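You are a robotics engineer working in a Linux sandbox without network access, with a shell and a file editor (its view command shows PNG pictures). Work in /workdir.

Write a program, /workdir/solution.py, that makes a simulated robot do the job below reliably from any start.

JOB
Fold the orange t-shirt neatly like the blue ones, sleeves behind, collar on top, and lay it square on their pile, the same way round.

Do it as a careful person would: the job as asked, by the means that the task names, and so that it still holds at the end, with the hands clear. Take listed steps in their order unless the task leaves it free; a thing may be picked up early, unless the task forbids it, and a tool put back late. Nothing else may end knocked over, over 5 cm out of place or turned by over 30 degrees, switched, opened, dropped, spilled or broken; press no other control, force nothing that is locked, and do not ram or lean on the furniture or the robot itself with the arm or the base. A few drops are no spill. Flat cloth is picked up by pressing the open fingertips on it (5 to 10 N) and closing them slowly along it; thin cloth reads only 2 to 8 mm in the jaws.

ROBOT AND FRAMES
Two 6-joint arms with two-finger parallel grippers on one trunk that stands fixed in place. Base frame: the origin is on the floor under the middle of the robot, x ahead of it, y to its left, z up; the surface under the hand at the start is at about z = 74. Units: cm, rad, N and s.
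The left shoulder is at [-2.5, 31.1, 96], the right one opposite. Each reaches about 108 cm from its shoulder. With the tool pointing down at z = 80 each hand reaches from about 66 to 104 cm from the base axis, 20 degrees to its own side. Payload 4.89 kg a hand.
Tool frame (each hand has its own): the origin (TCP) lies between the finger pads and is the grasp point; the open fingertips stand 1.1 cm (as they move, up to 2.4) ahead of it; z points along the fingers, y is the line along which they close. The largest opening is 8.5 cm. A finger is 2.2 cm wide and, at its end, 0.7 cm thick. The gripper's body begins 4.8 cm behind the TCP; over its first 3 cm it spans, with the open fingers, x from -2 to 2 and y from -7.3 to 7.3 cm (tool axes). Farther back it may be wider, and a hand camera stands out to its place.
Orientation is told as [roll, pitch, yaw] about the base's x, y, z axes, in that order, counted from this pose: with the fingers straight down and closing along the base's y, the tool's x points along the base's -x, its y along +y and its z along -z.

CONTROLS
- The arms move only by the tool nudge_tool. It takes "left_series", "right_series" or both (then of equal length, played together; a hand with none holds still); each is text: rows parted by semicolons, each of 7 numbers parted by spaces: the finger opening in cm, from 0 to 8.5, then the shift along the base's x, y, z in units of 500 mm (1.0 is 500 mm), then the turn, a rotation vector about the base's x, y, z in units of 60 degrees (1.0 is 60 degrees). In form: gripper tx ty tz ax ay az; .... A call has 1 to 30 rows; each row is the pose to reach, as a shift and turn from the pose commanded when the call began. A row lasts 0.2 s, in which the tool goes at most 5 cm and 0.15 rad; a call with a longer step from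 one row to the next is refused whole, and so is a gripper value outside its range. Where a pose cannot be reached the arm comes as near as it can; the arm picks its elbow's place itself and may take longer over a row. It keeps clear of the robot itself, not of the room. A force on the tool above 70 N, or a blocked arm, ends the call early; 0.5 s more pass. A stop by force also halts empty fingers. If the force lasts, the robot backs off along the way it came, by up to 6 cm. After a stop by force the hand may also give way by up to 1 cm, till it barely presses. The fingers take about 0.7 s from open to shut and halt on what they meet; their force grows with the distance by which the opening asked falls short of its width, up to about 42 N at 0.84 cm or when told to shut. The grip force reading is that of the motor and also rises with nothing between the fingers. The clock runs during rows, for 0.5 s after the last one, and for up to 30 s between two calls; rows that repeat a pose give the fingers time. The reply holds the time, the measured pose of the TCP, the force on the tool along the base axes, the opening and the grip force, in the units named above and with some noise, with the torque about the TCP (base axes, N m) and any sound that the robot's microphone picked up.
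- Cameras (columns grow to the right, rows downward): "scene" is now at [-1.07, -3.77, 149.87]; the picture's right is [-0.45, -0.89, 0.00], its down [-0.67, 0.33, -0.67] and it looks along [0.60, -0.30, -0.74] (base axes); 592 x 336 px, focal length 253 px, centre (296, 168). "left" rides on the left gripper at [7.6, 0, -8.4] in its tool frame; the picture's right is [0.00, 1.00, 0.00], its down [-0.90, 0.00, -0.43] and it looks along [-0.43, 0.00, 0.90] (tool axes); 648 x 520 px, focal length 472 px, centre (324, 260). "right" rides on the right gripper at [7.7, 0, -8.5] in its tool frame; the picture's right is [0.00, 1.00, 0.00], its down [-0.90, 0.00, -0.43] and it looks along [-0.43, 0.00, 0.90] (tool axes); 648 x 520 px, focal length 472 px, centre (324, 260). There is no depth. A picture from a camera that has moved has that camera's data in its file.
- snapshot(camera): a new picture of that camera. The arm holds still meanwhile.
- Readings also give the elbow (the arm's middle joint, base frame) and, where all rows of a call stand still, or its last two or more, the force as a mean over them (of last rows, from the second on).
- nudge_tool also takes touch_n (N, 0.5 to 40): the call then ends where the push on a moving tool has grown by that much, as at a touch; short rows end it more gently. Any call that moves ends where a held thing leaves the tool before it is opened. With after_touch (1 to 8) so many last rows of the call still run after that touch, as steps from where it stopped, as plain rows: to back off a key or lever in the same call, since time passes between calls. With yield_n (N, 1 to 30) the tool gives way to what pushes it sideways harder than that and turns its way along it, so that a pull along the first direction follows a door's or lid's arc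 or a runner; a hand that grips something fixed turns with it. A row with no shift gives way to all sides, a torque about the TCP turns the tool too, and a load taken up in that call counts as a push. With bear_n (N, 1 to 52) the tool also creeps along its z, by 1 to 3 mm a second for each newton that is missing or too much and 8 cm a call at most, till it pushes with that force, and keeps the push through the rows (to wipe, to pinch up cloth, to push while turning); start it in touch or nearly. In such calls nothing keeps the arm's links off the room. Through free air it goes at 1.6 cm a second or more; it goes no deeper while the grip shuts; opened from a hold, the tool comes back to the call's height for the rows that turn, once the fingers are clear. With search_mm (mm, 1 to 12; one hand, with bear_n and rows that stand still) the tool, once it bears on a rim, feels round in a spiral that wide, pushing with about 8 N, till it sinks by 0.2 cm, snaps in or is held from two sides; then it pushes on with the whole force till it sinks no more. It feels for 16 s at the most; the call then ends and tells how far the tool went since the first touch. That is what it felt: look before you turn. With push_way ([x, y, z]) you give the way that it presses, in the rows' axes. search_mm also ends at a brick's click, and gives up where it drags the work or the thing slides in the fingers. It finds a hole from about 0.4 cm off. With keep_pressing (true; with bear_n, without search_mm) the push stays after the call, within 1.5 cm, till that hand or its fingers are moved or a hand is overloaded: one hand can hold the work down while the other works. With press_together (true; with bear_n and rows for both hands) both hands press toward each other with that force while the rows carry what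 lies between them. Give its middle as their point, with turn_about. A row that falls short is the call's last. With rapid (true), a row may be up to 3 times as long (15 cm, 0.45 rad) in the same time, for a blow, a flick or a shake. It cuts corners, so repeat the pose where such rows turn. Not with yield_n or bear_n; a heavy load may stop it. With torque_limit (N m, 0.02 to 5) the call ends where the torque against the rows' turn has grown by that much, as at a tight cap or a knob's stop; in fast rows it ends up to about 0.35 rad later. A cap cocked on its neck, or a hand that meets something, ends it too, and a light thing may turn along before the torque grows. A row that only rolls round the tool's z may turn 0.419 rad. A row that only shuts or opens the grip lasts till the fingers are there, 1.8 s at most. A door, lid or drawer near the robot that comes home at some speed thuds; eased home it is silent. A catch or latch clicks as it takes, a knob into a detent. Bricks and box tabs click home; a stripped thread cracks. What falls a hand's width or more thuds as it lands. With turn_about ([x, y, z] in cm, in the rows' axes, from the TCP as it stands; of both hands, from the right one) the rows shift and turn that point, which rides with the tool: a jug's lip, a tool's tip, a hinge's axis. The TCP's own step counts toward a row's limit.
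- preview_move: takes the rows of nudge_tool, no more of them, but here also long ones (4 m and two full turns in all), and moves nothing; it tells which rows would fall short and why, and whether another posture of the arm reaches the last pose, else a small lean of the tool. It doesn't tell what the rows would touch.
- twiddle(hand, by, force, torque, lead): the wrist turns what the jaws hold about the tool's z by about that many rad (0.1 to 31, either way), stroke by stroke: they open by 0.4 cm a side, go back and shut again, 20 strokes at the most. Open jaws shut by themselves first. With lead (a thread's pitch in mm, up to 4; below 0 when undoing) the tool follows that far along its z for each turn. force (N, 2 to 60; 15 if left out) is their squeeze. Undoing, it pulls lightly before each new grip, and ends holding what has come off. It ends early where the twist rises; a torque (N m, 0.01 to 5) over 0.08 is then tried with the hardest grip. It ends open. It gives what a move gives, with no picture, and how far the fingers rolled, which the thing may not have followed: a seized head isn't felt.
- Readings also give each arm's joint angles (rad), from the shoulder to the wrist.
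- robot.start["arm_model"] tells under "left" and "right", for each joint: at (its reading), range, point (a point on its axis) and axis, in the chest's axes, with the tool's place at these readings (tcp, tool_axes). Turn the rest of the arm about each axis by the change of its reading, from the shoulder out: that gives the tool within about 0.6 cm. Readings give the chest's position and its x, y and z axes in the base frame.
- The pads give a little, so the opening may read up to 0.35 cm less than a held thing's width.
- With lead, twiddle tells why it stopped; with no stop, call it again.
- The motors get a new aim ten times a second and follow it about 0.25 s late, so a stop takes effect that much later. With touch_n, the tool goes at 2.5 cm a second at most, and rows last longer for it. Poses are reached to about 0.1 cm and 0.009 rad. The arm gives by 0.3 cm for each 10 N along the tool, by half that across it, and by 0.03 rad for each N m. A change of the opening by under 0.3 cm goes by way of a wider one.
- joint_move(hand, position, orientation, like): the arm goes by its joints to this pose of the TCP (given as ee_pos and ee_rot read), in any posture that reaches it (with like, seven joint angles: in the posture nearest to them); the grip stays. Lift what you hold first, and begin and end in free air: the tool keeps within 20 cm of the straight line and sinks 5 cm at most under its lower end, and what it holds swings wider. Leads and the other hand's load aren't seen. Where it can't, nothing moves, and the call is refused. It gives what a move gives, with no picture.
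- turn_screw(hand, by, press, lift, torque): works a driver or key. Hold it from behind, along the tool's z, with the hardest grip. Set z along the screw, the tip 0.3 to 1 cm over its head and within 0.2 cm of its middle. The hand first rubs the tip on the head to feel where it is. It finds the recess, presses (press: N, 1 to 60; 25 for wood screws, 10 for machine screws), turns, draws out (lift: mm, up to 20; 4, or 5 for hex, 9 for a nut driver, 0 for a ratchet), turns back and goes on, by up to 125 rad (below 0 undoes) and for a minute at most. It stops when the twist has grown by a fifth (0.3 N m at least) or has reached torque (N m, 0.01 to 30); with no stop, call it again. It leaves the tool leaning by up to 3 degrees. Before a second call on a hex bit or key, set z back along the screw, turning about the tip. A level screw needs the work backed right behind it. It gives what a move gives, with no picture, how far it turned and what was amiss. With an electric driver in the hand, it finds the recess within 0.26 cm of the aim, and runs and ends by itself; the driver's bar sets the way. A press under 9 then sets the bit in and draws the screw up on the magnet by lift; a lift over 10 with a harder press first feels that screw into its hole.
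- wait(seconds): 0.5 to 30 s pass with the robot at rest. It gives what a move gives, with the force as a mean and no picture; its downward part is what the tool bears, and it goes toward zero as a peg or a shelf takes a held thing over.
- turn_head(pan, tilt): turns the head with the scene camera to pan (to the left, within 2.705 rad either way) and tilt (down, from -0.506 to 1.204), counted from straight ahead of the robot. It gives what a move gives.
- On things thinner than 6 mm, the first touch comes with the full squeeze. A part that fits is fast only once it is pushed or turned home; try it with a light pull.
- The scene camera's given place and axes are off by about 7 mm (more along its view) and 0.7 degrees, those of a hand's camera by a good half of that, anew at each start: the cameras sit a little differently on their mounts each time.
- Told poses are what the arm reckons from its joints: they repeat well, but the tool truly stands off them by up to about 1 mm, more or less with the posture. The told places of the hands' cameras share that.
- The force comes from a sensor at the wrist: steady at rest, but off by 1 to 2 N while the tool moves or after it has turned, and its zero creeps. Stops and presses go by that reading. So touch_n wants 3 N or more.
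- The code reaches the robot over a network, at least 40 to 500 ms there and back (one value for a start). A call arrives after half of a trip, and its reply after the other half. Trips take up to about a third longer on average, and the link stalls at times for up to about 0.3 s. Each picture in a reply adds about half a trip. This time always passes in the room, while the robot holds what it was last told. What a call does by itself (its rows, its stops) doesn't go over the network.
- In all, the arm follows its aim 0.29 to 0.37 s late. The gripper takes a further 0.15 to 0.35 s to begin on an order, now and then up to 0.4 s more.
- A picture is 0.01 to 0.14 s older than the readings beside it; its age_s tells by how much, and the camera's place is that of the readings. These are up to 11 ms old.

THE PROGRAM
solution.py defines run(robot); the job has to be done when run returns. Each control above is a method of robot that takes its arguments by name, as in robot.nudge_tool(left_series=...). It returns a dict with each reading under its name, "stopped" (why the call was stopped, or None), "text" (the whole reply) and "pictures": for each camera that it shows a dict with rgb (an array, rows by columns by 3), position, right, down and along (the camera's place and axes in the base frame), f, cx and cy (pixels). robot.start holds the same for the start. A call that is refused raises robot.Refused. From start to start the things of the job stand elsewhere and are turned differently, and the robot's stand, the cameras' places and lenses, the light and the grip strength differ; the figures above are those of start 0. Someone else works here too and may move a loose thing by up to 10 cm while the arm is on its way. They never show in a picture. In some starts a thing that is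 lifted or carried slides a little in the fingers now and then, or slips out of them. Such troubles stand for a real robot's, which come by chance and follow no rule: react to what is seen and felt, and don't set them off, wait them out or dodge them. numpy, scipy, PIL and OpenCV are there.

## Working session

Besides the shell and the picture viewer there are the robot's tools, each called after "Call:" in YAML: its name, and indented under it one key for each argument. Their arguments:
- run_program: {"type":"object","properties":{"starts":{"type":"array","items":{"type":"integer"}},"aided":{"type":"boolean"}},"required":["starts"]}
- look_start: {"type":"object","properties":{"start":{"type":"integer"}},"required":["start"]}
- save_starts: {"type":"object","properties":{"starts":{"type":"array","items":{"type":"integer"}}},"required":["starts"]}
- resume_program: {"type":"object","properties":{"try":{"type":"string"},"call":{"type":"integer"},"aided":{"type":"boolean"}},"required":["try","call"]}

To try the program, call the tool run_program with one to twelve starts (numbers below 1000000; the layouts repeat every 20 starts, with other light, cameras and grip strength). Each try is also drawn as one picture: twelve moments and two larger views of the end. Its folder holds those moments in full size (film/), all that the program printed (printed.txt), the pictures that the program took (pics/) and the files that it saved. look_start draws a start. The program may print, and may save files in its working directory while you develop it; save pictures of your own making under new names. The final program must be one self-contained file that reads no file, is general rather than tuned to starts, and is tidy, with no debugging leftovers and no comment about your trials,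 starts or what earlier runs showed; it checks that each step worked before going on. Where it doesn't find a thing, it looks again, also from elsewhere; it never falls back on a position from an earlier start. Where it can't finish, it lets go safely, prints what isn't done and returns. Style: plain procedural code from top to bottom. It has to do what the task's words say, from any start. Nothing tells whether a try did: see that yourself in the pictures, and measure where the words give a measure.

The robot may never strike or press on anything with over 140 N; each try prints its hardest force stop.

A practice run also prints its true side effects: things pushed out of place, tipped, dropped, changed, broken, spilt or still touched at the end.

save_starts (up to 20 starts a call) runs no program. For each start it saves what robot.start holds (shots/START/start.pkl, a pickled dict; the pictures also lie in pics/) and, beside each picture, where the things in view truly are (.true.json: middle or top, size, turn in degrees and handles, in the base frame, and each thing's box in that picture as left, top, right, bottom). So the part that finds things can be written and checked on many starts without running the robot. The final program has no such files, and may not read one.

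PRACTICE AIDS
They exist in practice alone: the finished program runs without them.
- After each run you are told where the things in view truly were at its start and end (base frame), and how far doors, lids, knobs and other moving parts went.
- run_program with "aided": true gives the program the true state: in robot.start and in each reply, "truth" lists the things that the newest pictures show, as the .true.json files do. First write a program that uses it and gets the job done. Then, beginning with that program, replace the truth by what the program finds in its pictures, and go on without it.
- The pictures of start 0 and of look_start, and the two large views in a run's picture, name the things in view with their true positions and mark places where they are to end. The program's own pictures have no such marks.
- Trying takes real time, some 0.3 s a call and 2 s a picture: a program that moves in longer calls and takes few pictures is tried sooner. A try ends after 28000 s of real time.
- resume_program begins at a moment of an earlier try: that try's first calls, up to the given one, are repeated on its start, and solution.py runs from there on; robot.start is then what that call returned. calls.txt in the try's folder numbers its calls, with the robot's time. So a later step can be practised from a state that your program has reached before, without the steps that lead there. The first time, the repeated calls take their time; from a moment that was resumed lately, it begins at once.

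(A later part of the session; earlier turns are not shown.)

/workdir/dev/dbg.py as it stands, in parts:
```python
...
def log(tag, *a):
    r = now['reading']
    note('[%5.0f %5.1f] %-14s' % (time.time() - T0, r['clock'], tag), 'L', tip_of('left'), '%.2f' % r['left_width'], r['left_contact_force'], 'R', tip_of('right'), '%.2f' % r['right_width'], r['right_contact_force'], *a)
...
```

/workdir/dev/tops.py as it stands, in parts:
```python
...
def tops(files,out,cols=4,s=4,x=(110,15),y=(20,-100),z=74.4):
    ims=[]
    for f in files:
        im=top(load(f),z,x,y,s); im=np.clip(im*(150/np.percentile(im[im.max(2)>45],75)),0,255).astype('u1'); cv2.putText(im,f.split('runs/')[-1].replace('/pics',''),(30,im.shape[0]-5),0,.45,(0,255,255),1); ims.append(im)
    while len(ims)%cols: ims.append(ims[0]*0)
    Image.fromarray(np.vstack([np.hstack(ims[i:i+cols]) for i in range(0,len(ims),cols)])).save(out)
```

```bash
cd /workdir/dev; cat p2_vision.py dbg.py s2.py; cat tops.py sheet.py
```

```text
# ---------------------------------------------------------------- seeing

def plan_view(picture, height=0.4):
    """The picture projected on a level plane (rows along x, columns along y), with the table made mid grey."""
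    xs, ys = (np.arange(a, b, 1 / PLAN_SCALE, dtype=np.float32) for a, b in zip(PLAN_FROM, PLAN_TO))
    eye = picture["position"]
    u, v, depth = (np.add.outer((xs - eye[0]) * a[0], (ys - eye[1]) * a[1] + (TABLE + height - eye[2]) * a[2])
                   for a in (picture["right"], picture["down"], picture["along"]))
    zoom = picture["f"] / np.maximum(depth, 0.01)
    view = cv2.remap(cv2.GaussianBlur(picture["rgb"].astype(np.float32), (0, 0), 0.7),
                     np.float32(u * zoom + picture["cx"] - 0.5), np.float32(v * zoom + picture["cy"] - 0.5),
                     cv2.INTER_LINEAR)
    some = view[::6, ::6].reshape(-1, 3)
    grey = some[(some.min(1) > 40) & (some.max(1) < 1.6 * some.min(1))]
    return view * np.float32(128 / np.median(grey, 0)) if len(grey) > 20 else view


def colour_mask(view, colour):
    r, g, b = cv2.split(view + 6)
    if colour == "orange":
        mask = (r > 1.6 * g) & (r > 1.9 * b) & (r > 40)
    elif colour == "blue":
        mask = (b > 1.4 * r) & (b > 1.15 * g) & (b > 28) & (g < 140)
    else:
        mask = (g > 1.2 * r) & (g > 1.15 * b) & (g > 35)
    return cv2.morphologyEx(np.uint8(mask), cv2.MORPH_OPEN, np.ones((3, 3)))


def outline(view, colour, least=60):
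    """The border of the largest patch of a colour, as points in order; None if there is no such patch."""
    gap = 15 if colour == "green" else 3
    mask = cv2.morphologyEx(colour_mask(view, colour), cv2.MORPH_CLOSE, np.ones((gap, gap)))
    borders = cv2.findContours(mask, cv2.RETR_EXTERNAL, cv2.CHAIN_APPROX_NONE)[0]
    border = max(borders, key=cv2.contourArea, default=None)
    if border is None or cv2.contourArea(border) < least * PLAN_SCALE ** 2:
        return None
    return border[:, 0, ::-1] / PLAN_SCALE + PLAN_FROM


def area(points):
    return cv2.contourArea(np.float32(points))


def middle(points):
    m = cv2.moments(np.float32(points))
    return np.array([m["m10"], m["m01"]]) / m["m00"]


def farthest(points, direction, band=0.4):
    reach = points @ unit(direction)
    best = points[reach.argmax()]
    return points[(reach > reach.max() - band) & (np.linalg.norm(points - best, axis=1) < 3)].mean(0)


def polyline(corners, step=0.5):
    run = np.r_[0, np.cumsum(np.linalg.norm(np.diff(corners, axis=0), axis=1))]
    at = np.arange(0, run[-1], step)
    return np.c_[np.interp(at, run, corners[:, 0]), np.interp(at, run, corners[:, 1])]


def find_collar(border, half_width=19):
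    """Match the shape of neck and shoulders: the point between the collar's tips, the way it faces, the misfit."""
    top = HALF_SHIRT[:7] - [HALF_SHIRT[2, 0], 0]
    shape = polyline(np.r_[top[:0:-1] * [1, -1], top])
    shape = shape[abs(shape[:, 1]) < half_width]
    tree = cKDTree(border)
    even = polyline(np.r_[border, border[:1]][::3], 1.0)
    guesses = []
    for a, b in zip(even, np.roll(even, -17, 0)):
        centre, angle = (a + b) / 2, heading(b - a) + 90
        if cv2.pointPolygonTest(np.float32(even), tuple(centre + 5 * way(angle)), False) > 0:
            angle += 180
        guesses.append([*centre, angle])

    def gaps(pose):
        return tree.query(shape @ axes(pose[2]) + pose[:2])[0]

    guesses.sort(key=lambda pose: np.mean(gaps(pose) ** 2))
    best = min((least_squares(gaps, pose, diff_step=1e-3, x_scale=[1, 1, 5], max_nfev=20) for pose in guesses[:4]),
               key=lambda fit: fit.cost)
    return best.x[:2], wrap(best.x[2]), np.sqrt(np.mean(best.fun ** 2))


def shows_print(view, border):
    """Whether the pale print on the shirt's chest is in sight."""
    inside = np.zeros(view.shape[:2], np.uint8)
    cv2.fillPoly(inside, [np.int32((border - PLAN_FROM)[:, ::-1] * PLAN_SCALE)], 1)
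    inside = cv2.erode(inside, np.ones((15, 15))) > 0
    red, green, _ = np.median(view[inside], 0)
    pale = inside & (view[..., 1] > 1.55 * green) & (view[..., 0] > 0.9 * red)
    return pale.sum() > 5 * PLAN_SCALE ** 2


def fit_box(border, near=0.0):
    """The rectangle round a folded shirt: its middle, the heading of its length (close to near), length and width."""
    angle = near + wrap(cv2.minAreaRect(np.float32(border))[2] - near, 90)
    for _ in range(2):
        local = border @ axes(angle).T
        low, high = local.min(0), local.max(0)
        centre, size = (low + high) / 2, high - low
        local -= centre
        flanks = [local[(abs(local[:, 0] + 1) < 0.36 * size[0]) & (s * local[:, 1] > 0)] for s in (1, -1)]
        lines = np.array([np.polyfit(*flank.T, 1) for flank in flanks])
        centre = np.array([centre[0], centre[1] + lines[:, 1].mean()]) @ axes(angle)
        angle += np.degrees(np.arctan(lines[:, 0].mean()))
    return centre, angle, size[0], lines[0, 1] - lines[1, 1]


def table_front(view, pile):
    """The x of the table's near edge: the sharpest long step in colour this side of the pile's outline."""
    low, high = (np.int32((corner - PLAN_FROM) * PLAN_SCALE) for corner in (pile.min(0), pile.max(0)))
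    band = view[:max(low[0] - 3, 0), low[1]:high[1]]
    rows = np.flatnonzero(band.min((1, 2)) > 0)[3:][-14 * PLAN_SCALE:]
    if len(rows) < 8:
        return pile[:, 0].min() - 1
    profile = np.log(np.median(band[rows], 1))
    return PLAN_FROM[0] + rows[np.linalg.norm(profile[4:] - profile[:-4], axis=1).argmax() + 2] / PLAN_SCALE


import time
T0 = time.time()
def note(*a):
    with open('log.txt', 'a') as f:
        f.write(' '.join(str(np.round(x, 1).tolist()) if isinstance(x, (np.ndarray, float, np.floating)) else str(x) for x in a) + '\n')
def log(tag, *a):
    r = now['reading']
    note('[%5.0f %5.1f] %-14s' % (time.time() - T0, r['clock'], tag), 'L', tip_of('left'), '%.2f' % r['left_width'], r['left_contact_force'], 'R', tip_of('right'), '%.2f' % r['right_width'], r['right_contact_force'], *a)
def peek(c='scene'):
    return now['robot'].snapshot(camera=c)['pictures'][c]
def layout():
    v = np.r_[now['robot'].start['right_ee_pos'], now['robot'].start['left_ee_pos']]
    return min(LAYOUTS, key=lambda i: np.linalg.norm(v - LAYOUTS[i]))
def begin(robot):
    now.update(robot=robot, reading=robot.start, base={'left': np.array([6., 42, 96]), 'right': np.array([6., -42, 96])})
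    if 'left_ee_pos' not in robot.start: ask('wait', seconds=0.5)
    now['opening'] = {h: (0.0 if now['reading'][h + '_width'] < 2.5 else min(8.5, now['reading'][h + '_width'])) for h in HANDS}
LAYOUTS = {0: [32.93, -50.11, 104.25, 46.94, -6.76, 111.79], 1: [50.55, -56.59, 109.98, 47.02, -6.35, 110.78], 2: [43.17, -66.59, 107.57, 47.07, -5.77, 111.09], 3: [58.47, -49.72, 102.78, 47.23, -4.84, 111.58], 4: [38.52, -49.88, 110.94, 47.27, -4.11, 110.93], 5: [50.26, -55.19, 103.13, 56.03, -2.47, 109.34], 6: [41.7, -43.96, 108.82, 47.49, 0.13, 111.74], 7: [40.43, -57.96, 102.9, 47.44, 0.47, 111.15], 8: [50.08, -58.61, 112.17, 55.79, -5.5, 102.53], 9: [43.55, -47.57, 109.65, 47.07, -5.92, 110.36], 10: [46.25, -62.89, 109.38, 47.11, -5.54, 111.25], 11: [40.55, -62.72, 108.52, 55.88, -4.54, 109.07], 12: [43.59, -58.86, 111.73, 47.3, -3.71, 111.81], 13: [58.31, -50.08, 107.08, 47.49, 1.75, 111.92], 14: [48.2, -63.61, 112.04, 56.05, -1.25, 108.2], 15: [37.39, -55.16, 109.92, 56.01, -1.73, 107.06], 16: [37.87, -58.6, 102.67, 55.94, -3.88, 109.04], 17: [37.56, -56.5, 109.97, 55.62, -7.01, 102.78], 18: [47.2, -65.5, 108.27, 56.03, -2.19, 106.49], 19: [39.09, -57.04, 111.26, 55.74, -5.84, 102.16]}
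# ---------------------------------------------------------------- steps

def picture_from(hand):
    return now["robot"].snapshot(camera=hand)["pictures"][hand]


def parked():
    return pose("left", (40, 24), 32, -30, 8.5)


def overview(height=0.5):
    travel({"left": [parked()], "right": [pose("right", (38, -36), 70.6, 0, 8.5)]})
    view = plan_view(picture_from("right"), height)
    return view, outline(view, "orange")


def look_down_at(xy, height):
    travel({"right": [pose("right", xy - np.array([3, 0]), 44, 0, 8.5, least=-20, toward=0)]})
    return picture_from("right")


def survey():
    view, heap = overview(1.5)
    rag, pile = outline(view, "green"), outline(view, "blue")
    picture = look_down_at(np.array([middle(pile)[0], pile[:, 1].max() - 14]), 3)
    pile = outline(plan_view(picture, 3), "blue")
    return {"front": table_front(plan_view(picture, 0), pile), "left": rag[:, 1].min(), "rag": rag, "pile": pile}, heap


def pair(centre, angle, span, height, yaws, least=0):
    """Poses of both hands, the left one toward this angle from the centre."""
    return {hand: pose(hand, centre + SIDE[hand] * span / 2 * way(angle), height, yaw, least=least)
            for hand, yaw in zip(HANDS, yaws)}


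def together(*stations, **options):
    travel({hand: [station[hand] for station in stations] for hand in HANDS}, **options)


def open_out(room, heap):
    front, left = room["front"], room["left"]
    tip = heap[np.linalg.norm(heap - middle(heap), axis=1).argmax()]
    inward = heading(middle(heap) - tip)
    pinch({"right": (tip + 4.5 * way(inward), inward + 90, 20)}, opening=7, surface=0.2, even=True); log('pinch 1')
    x = front + 22
    travel({"right": [pose("right", (50, -30), 40, 30, least=30), pose("right", (x, left - 4), 80.5, 30, least=55),
                      pose("right", (x, left - 29.5), 65.3, 15, least=45), pose("right", (x, left - 55), 48, 0, least=30)],
            "left": [parked()] * 3 + [pose("left", (x - 5, left - 1), 30, -60)]}); log('trail')
    check_hold("right")
    tail = outline(plan_view(picture_from("left")), "orange", 20)
    tip = farthest(tail, (0, 1))
    inward = heading(tail[abs(np.linalg.norm(tail - tip, axis=1) - 5) < 0.5].mean(0) - tip)
    pinch({"left": (tip + 4 * way(inward), inward + 90, -80)}, opening=6, surface=0.2, even=True); log('pinch 2', tip, inward)
    x = front + 5
    travel({"left": [pose("left", (x + 12, left - 6), 34, -80), pose("left", (x, left + 4), 48, -70)],
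            "right": [pose("right", (x + 12, left - 58), 48, 20), pose("right", (x, left - 62), 48, 45)]})
    span = stretch(8, 3) - 1.5; log('diagonal', span)
    peek()
    travel({"left": [pose("left", (x + 4, left + 7), 39, -70), pose("left", (x + 47, left + 6), 15, -70), pose("left", (x + 45, left - 14), 7, -70)],
            "right": [pose("right", (x + 4, left + 7 - span), 39, 45), pose("right", (x + 47, left + 7 - span), 4, 45)]})
    let_go({"left": 90, "right": -90}); log('laid')


def shoulder_edge(b):
    return np.interp(abs(b), HALF_SHIRT[:7, 1], HALF_SHIRT[:7, 0])


def shirt_point(collar, a, b):
    return collar[0] + np.array([a - HALF_SHIRT[2, 0], b]) @ axes(collar[1])


def z_lay(end, angle, span, yaws, forward, hang, top, extra=0.0, before=(), surface=0.0, tight=False, least=0):
    """Lay a hanging sheet with its lower part turned under, the hands ending about a point and going forward."""
    touch = hang - 2 * top - 1.0
    def at(s, height, lean=0):
        poses = pair(end + s * way(forward), angle, span, surface + height, yaws)
        return {h: (p[0], leaning(lean * (1 if h == "left" else 0.5), forward + 180) * p[1], None) for h, p in poses.items()}
    together(*before, at(touch + (extra + 4) / 0.85, hang + extra + 4)); log('hang')
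    if tight:
        span = stretch(4, 3) - 1.0; log('span', span)
    check_hold(*HANDS)
    peek()
    together(at(touch - 6 / 0.85, hang - 6), at(-top - 1, top), step=2.5); log('reverse')
    peek()
    together(at(-top / 2 + 2, top / 2 + 2.5, least / 2), at(0, 3, least), step=2.5); log('z laid')


def lift_by_shoulders(collar, spots, bite):
    pinch({hand: (shirt_point(collar, shoulder_edge(b) - bite, b), collar[1] + 180, -60) for hand, b in spots.items()}, opening=bite + 1)
    log('shoulders')


def on(box, a, b):
    return box[0] + np.array([a, b]) @ axes(box[1])


def towing_path(start, pull, goal, final, length=27.5):
    """A curve for the towed corner, and the heading of the shirt's diagonal on the way, that ends as wanted."""
    u, v = axes(final + 142)
    def tow(swing):
        path = np.array([start, start + 12 * way(pull), goal + (swing + 2) * u + 24 * v, goal + swing * u, goal])
        for _ in range(3):
            path = np.r_[path[:1], np.stack([0.75 * path[:-1] + 0.25 * path[1:], 0.25 * path[:-1] + 0.75 * path[1:]], 1).reshape(-1, 2), path[-1:]]
        path = polyline(path[::-1], 1.0)[::-1]
        tail, pulls = start - length * way(pull), []
        for point in path:
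            pulls.append(pull + wrap(heading(point - tail) - pull))
            tail = point - length * way(pulls[-1])
        return path, pulls
    return min(map(tow, range(0, 50)), key=lambda tried: abs(tried[1][-1] - final))


def run(robot):
    begin(robot); n = layout()
    across, hp, drop, lean = {
        0: (1, 90, 5, 40), 1: (0, 90, 5, 40), 2: (1, 60, 5, 0), 3: (0, 60, 5, 0),
        4: (1, 60, 8, 40), 5: (0, 60, 8, 40), 9: (1, 90, 8, 0), 19: (0, 90, 8, 0), 6: (2, 90, 2, 40),
        7: (2, 60, 2, 0), 16: (1, 60, 5, 40), 12: (2, 60, 5, 40)}[n]
    note(n, across, hp, drop, lean)
    room, heap = survey(); log('survey', room['front'], room['left'])
    front, left = room["front"], room["left"]
    open_out(room, heap)
    view, border = overview()
    collar = find_collar(border); log('collar', *collar, area(border), shows_print(view, border))
    if collar[2] > 0.55:
        return
    B, bite = 15.6, 3.5
    hang = shoulder_edge(B) - bite
    lift_by_shoulders(collar, {"left": -B, "right": 20}, bite)
    x, y = max(front + 3, 37), left - 8
    def both(x, h):
        return {"left": pose("left", (x, y), h, -100), "right": pose("right", (x, y - np.sqrt(35.5 ** 2 - drop ** 2)), h + drop, -90)}
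    together({h: shifted(h, [3, 3, 15]) for h in HANDS}, both(x + 8, 53), both(x, 64), rest=4); log('hanging')
    check_hold(*HANDS)
    together(both(x + 45, 24), step=3.5); log('semi'); peek()
    travel({"right": [shifted("right", [-0.3, 0, 0], 8.5), shifted("right", [-0.6, 0, 0]), shifted("right", [-1, 0, 1]), shifted("right", [-2, 0, 5]), pose("right", (x + 3, y - 15), 42, 0)]})
    border = outline(plan_view(picture_from("right")), "orange")
    near = border[border[:, 0] < border[:, 0].min() + 16]
    corner = farthest(near, (-1, 0.7))
    ring = near[abs(np.linalg.norm(near - corner, axis=1) - (23.5 - B)) < 0.3]
    p = ring[ring[:, 1].argmin()]
    inward = heading(p - corner) + 90; log('hem', corner, p, inward)
    inward = np.clip(inward, -5, 20)
    pinch({"right": (p + bite * way(inward), inward, -90)}, opening=bite + 1); log('hem pinch', p)
    span = hang - bite
    xf = max(front + 2, 31)
    c = left - 9.5 - span / 2 - 1.5
    first = {"left": shifted("left", [0, -3, 4]), "right": pose("right", (x, y - 14), 26, -90)}
    def at(x, h): return pair(np.array([x, c]), 90, span, h, (0, 0))
    together(first, pair(np.array([x + 16, left - 28]), 45, span - 3, 46, (-45, -45)), at(xf, 55))
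    span = stretch(4, 3) - 1.5; log('span', span)
    together(at(xf + 2, 39), at(xf + 21, 22), at(xf + 40, 2.5), step=3.5); log('face down')
    shoulder = tip_of("left")[:2]
    let_go({"left": 90})
    travel({"left": [pose("left", (xf + 14, left - 16), 50, 0, 8.5)]}); peek('left')
    start, end = tip_of("right")[:2], shoulder - [0, 3.0]
    travel({"left": [parked()], "right": [pose("right", start + part * (end - start), h, 0) for part, h in ((0.3, 19), (0.55, 25), (0.8, 15), (1, 3.5))]}); log('hem over')
    let_go({"right": 90})
    view, border = overview(1.0)
    edge = border[border[:, 0] > end[0] - 3]
    top, fold = farthest(edge, (1, 0.6)), farthest(edge, (1, -1)); log('half', top, fold, end)
    angle = heading(top - fold)
    u, v = axes(angle)
    hem = fold + u * ((end - fold) @ u + 2)
    if across == 1:
        pinch({"left": (hem - 3 * u + 3.5 * v, angle + 110, -90), "right": (fold + 3 * u + 3.5 * v, angle + 90, 90)}, opening=5.5, surface=0.5, tilt=10)
        yaws, outs = (hp - 160, hp), (hp + 90, hp + 90)
    elif across == 0:
        pinch({"left": (hem - 3.5 * u + 2 * v, angle + 180, 0), "right": (fold + 4 * u + 2 * v, angle, 0)}, opening=8, surface=0.5, tilt=8)
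        yaws, outs = (hp - 90, hp - 90), (hp, hp + 180)
    else:
        pinch({"left": (hem - 3 * u + 3.2 * v, angle + 135, -45), "right": (fold + 3.2 * u + 3.2 * v, angle + 45, 45)}, opening=7, surface=0.5, tilt=10)
        yaws, outs = (hp - 135, hp - 45), (hp + 45, hp + 135)
    log('edge pinch')
    span = np.linalg.norm(tip_of("left") - tip_of("right")) + 1
    c = (tip_of("left") + tip_of("right"))[:2] / 2
    end = np.array([xf + 9, left - 24]) if hp == 90 else np.array([xf + 16, left - 20])
    first = pair(c - [14, 0], 90, span, 30, np.add(yaws, 90 - hp))
    z_lay(end, hp, span, yaws, hp + 90, 35.5, 25.0, 13.5, (first,), least=lean)
    let_go(dict(zip(HANDS, outs)))
    travel({"left": [parked()]})
    border = outline(plan_view(look_down_at(end - 13 * way(hp + 90) + 3 * way(hp), 1.5), 1.5), "orange")
    box = fit_box(border, hp); log('package', *box)
    if box[2] > 46 or box[3] > 40: return
    goal = fit_box(room["pile"]); note('goal', *goal)
    pull = box[1] - 142
    corner = farthest(border, way(box[1] - 135))
    spot = corner - 5 * way(pull)
    pinch({"right": (spot, pull + 180, pull + 90)}, opening=7, surface=0.7, tilt=12); log('corner')
    target = on(goal, -goal[2] / 2, -goal[3] / 2) - 4.5 * way(goal[1] - 142)
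    path, pulls = towing_path(spot, pull, target, goal[1] - 142); note('path', path[::10], np.array(pulls[::-10]))
    travel({"right": [pose("right", p, 8 if np.linalg.norm(p - target) > 1 else 6, a + 90) for i, (p, a) in enumerate(zip(path[::-3][::-1], pulls[::-3][::-1]))]}, step=3.5); log('on pile')
    peek()
    let_go({"right": goal[1] - 142}, 5)
    border = outline(plan_view(look_down_at(goal[0], 5), 5), "orange")
    log('end', *fit_box(border))
import sys,glob
from vis import *
def tops(files,out,cols=4,s=4,x=(110,15),y=(20,-100),z=74.4):
    ims=[]
    for f in files:
        im=top(load(f),z,x,y,s); im=np.clip(im*(150/np.percentile(im[im.max(2)>45],75)),0,255).astype('u1'); cv2.putText(im,f.split('runs/')[-1].replace('/pics',''),(30,im.shape[0]-5),0,.45,(0,255,255),1); ims.append(im)
    while len(ims)%cols: ims.append(ims[0]*0)
    Image.fromarray(np.vstack([np.hstack(ims[i:i+cols]) for i in range(0,len(ims),cols)])).save(out)
import sys,glob
from PIL import Image, ImageDraw
def sheet(files,out,cols=4,w=480):
    ims=[]
    for f in files:
        im=Image.open(f).convert('RGB'); im=im.resize((w,int(im.height*w/im.width)),Image.LANCZOS)
        ImageDraw.Draw(im).text((3,3),f.replace('runs/','').replace('pics/',''),fill=(255,255,0)); ims.append(im)
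    h=max(i.height for i in ims); rows=(len(ims)+cols-1)//cols
    o=Image.new('RGB',(cols*w,rows*h))
    for k,im in enumerate(ims): o.paste(im,((k%cols)*w,(k//cols)*h))
    o.save(out)
if __name__=='__main__':
    sheet(sys.argv[4:],sys.argv[1],int(sys.argv[2]),int(sys.argv[3]))
```

```bash
cd /workdir/dev; python3 - <<'E'
import glob
from tops import *
fs=[]
for n in (1,2,5,6,7,19):
    r=sorted(glob.glob(f'../runs/010_start{n}/pics/*right.png'))
    l=sorted(glob.glob(f'../runs/010_start{n}/pics/*left.png'))
    fs+= [l[-1]]+r[-3:]
tops(fs[:12],'/tmp/a.png',cols=4,s=4,x=(100,15),y=(20,-115))
tops(fs[12:],'/tmp/b.png',cols=4,s=4,x=(100,15),y=(20,-115))
E
```

```text
(no output)
```

View /tmp/a.png

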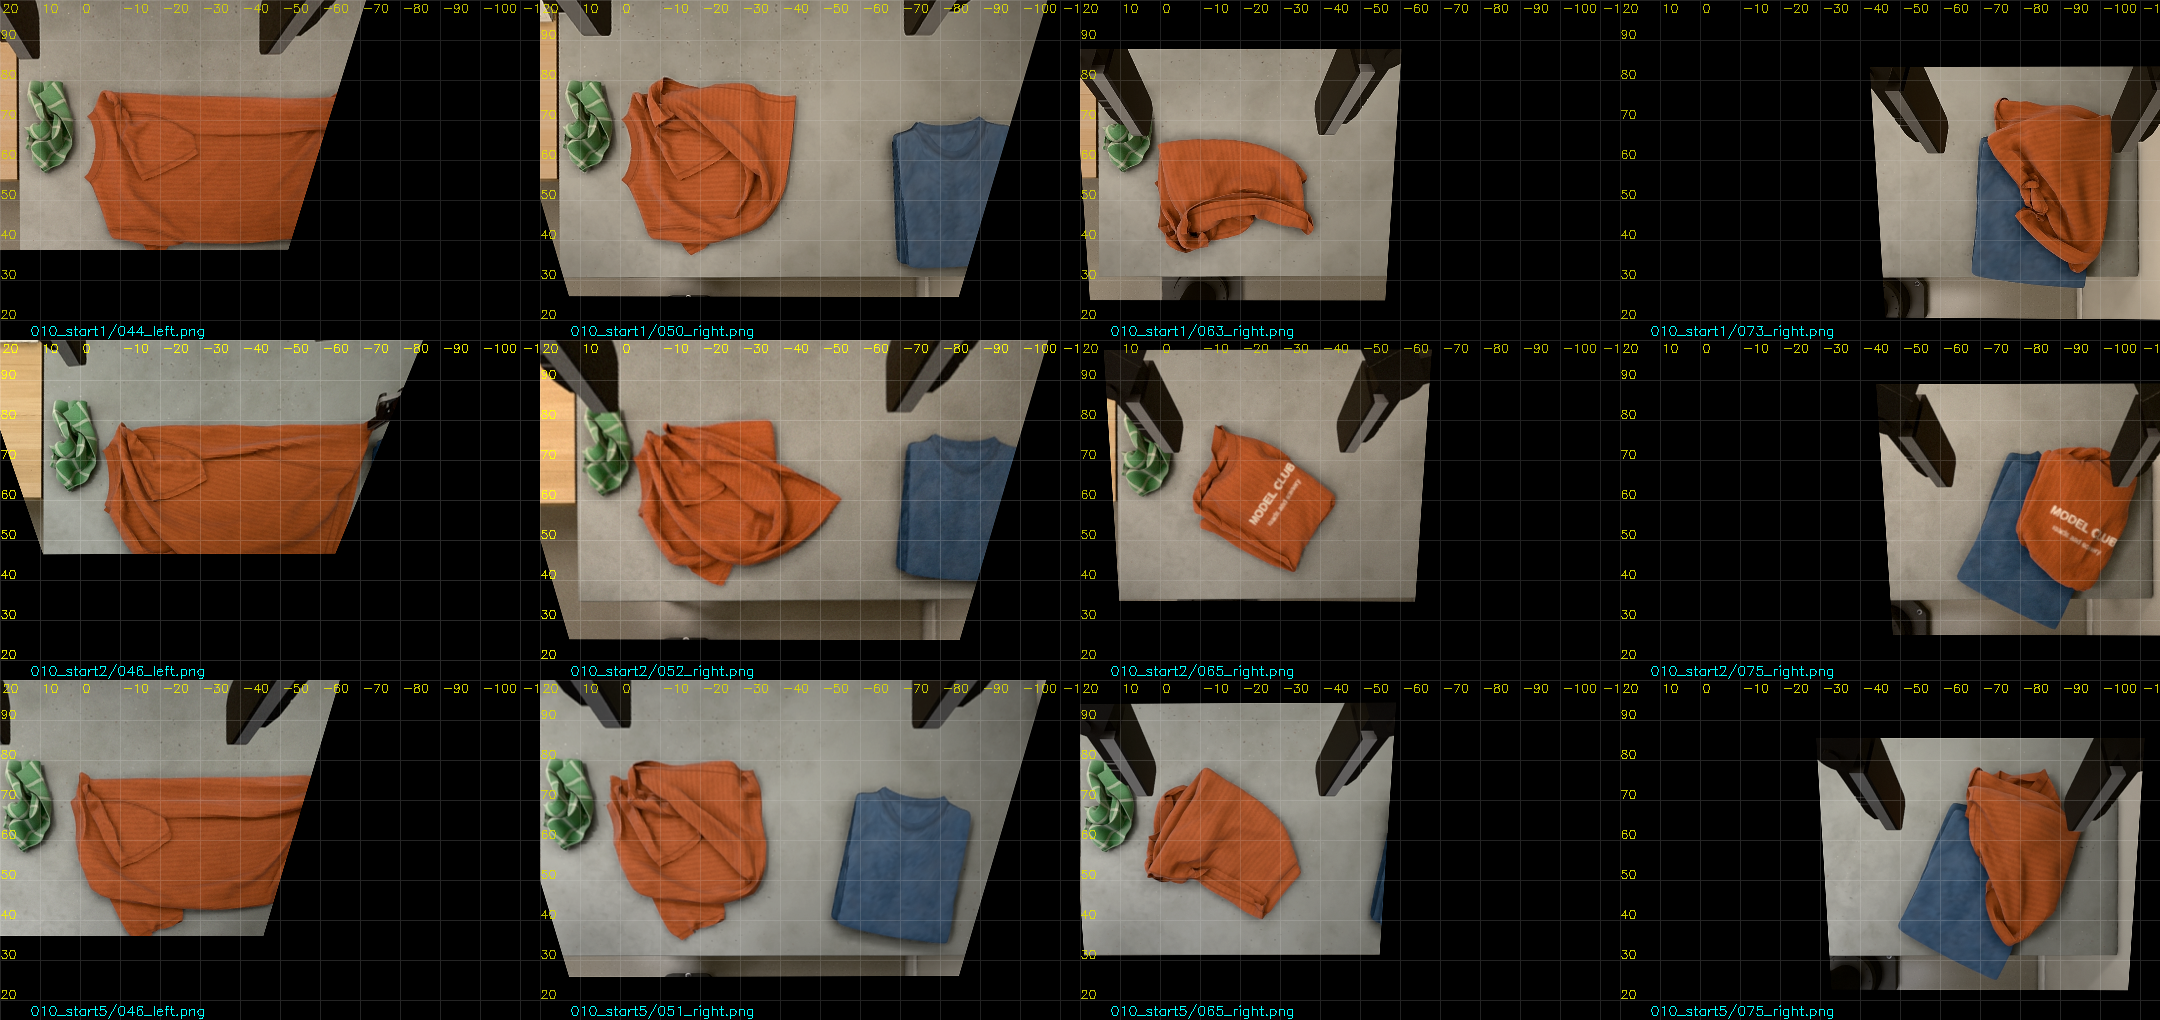

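View /tmp/b.png

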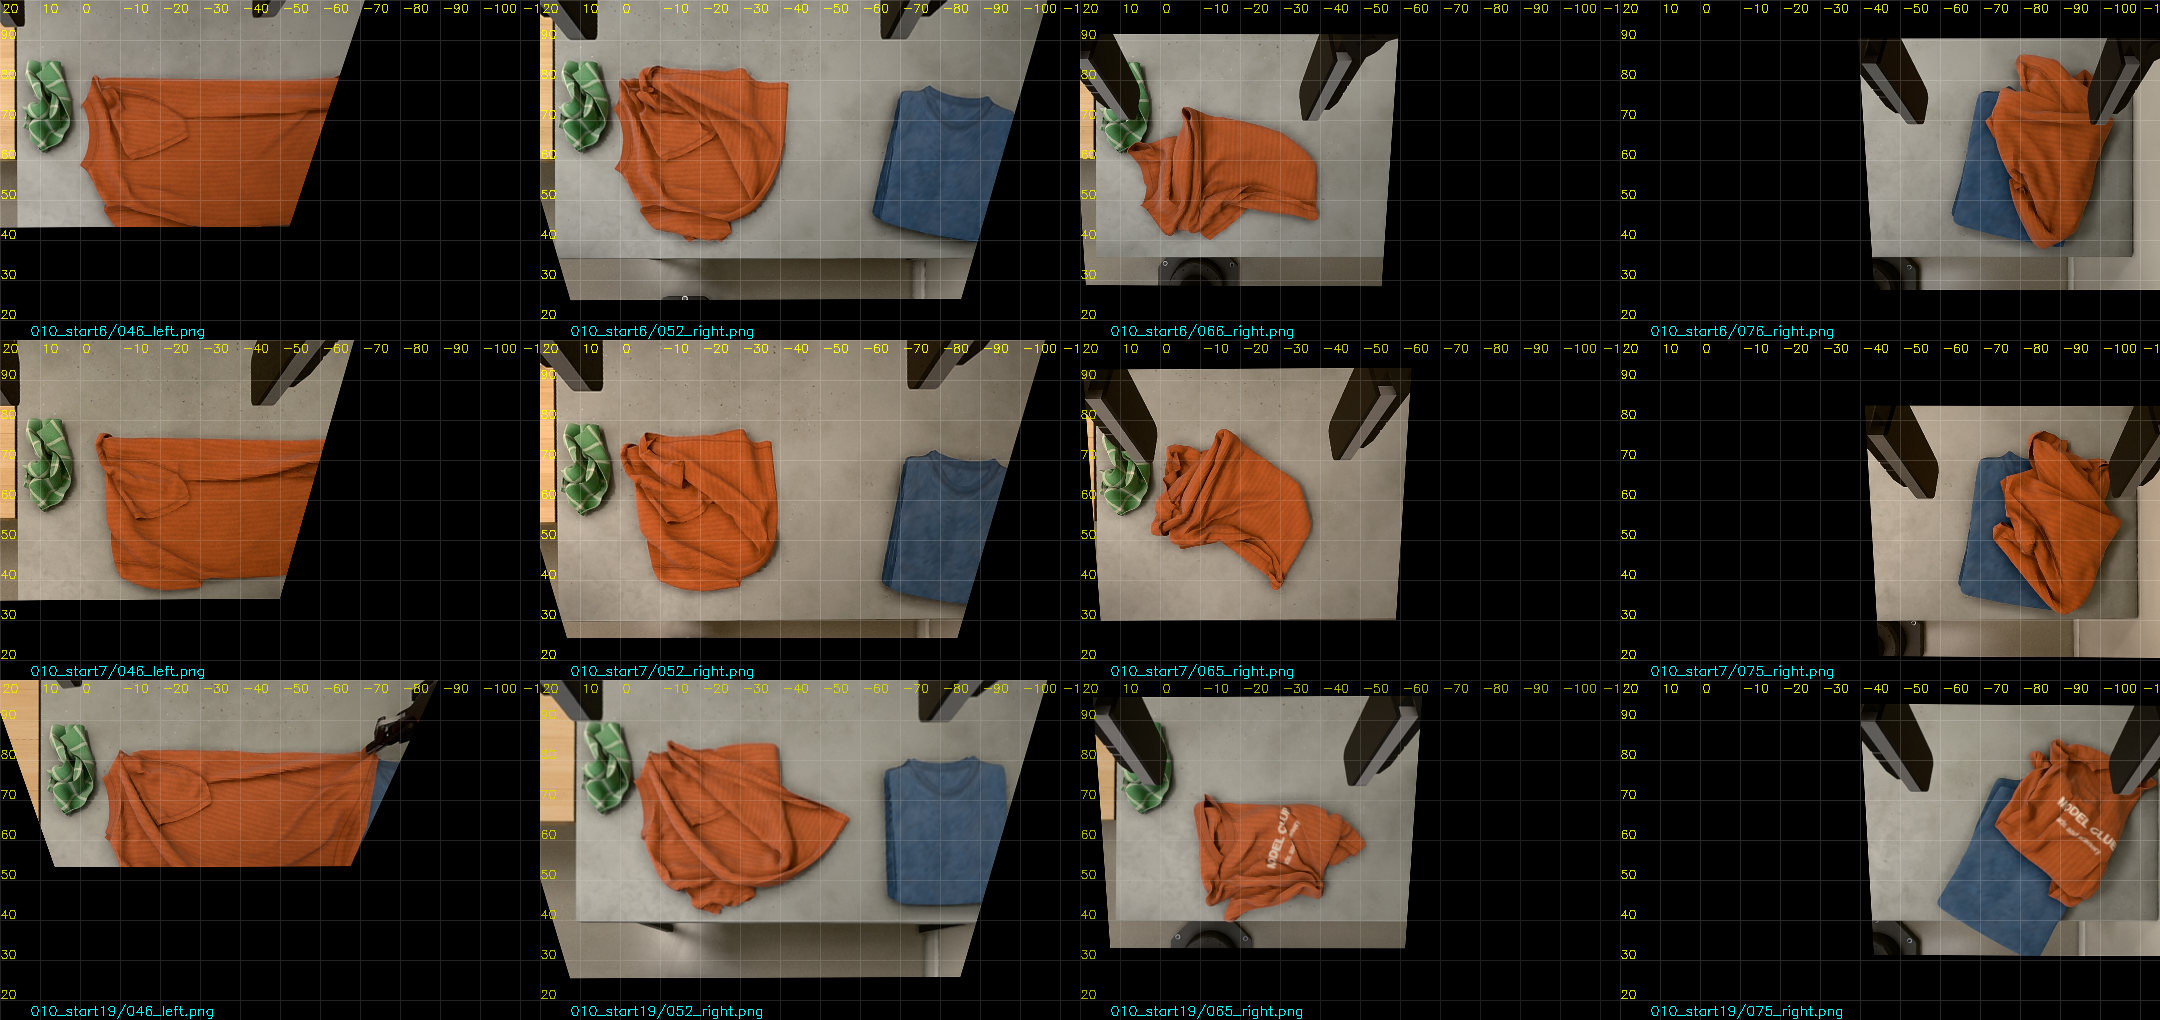

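```bash
cd /workdir/dev; sed -n '/^def on(/,$p' s1.py; python3 - <<'E'
import glob
from tops import *
fs=[]
for n in (0,1,2,3,4,5,6,7,9,12,16,19):
    t=open(f'../runs/009_start{n}/log.txt').read()
    r=sorted(glob.glob(f'../runs/009_start{n}/pics/*right.png'))
    print(n,t.split('\n')[0],len(r),t.strip().split('\n')[-1][:40])
    if '] end' in t: fs+= r[-3:]
tops(fs,'/tmp/a.png',cols=3,s=4,x=(100,15),y=(20,-115))
E
```

```text
0 0 J1 3 0 0 1 8 [ 1866 169.9] end            L [40.0, 24
1 1 J1 3 -30 1 3 8 [ 1768 152.9] end            L [40.0, 24
2 2 J1 4 -30 0 3 4 [  882  56.8] collar         L [40.0, 24
3 3 J1 4 0 1 1 3 [  110  14.6] pinch 1        L [39.9, 23
4 4 J1 3 -30 0 2 7 [ 1592 125.6] package        L [39.9, 24
5 5 J1 4 -30 1 2 8 [ 1754 152.8] end            L [40.0, 24
6 6 J1 3 -15 1 1 3 [  120  14.4] pinch 1        L [40.0, 24
7 7 J2 3 0 0 3 3 [  460  29.0] pinch 2        L [55.2, -1
9 9 J1 3 -30 1 3 8 [ 1777 159.8] end            L [40.1, 24
12 12 J2 4 0 0 3 7 [ 1612 128.1] end            L [40.0, 24
16 16 J2 4 0 0 1 5 [ 1172  83.6] half           L [39.9, 24
19 19 J1 4 -30 0 3 8 [ 1820 163.2] end            L [40.0, 24
```

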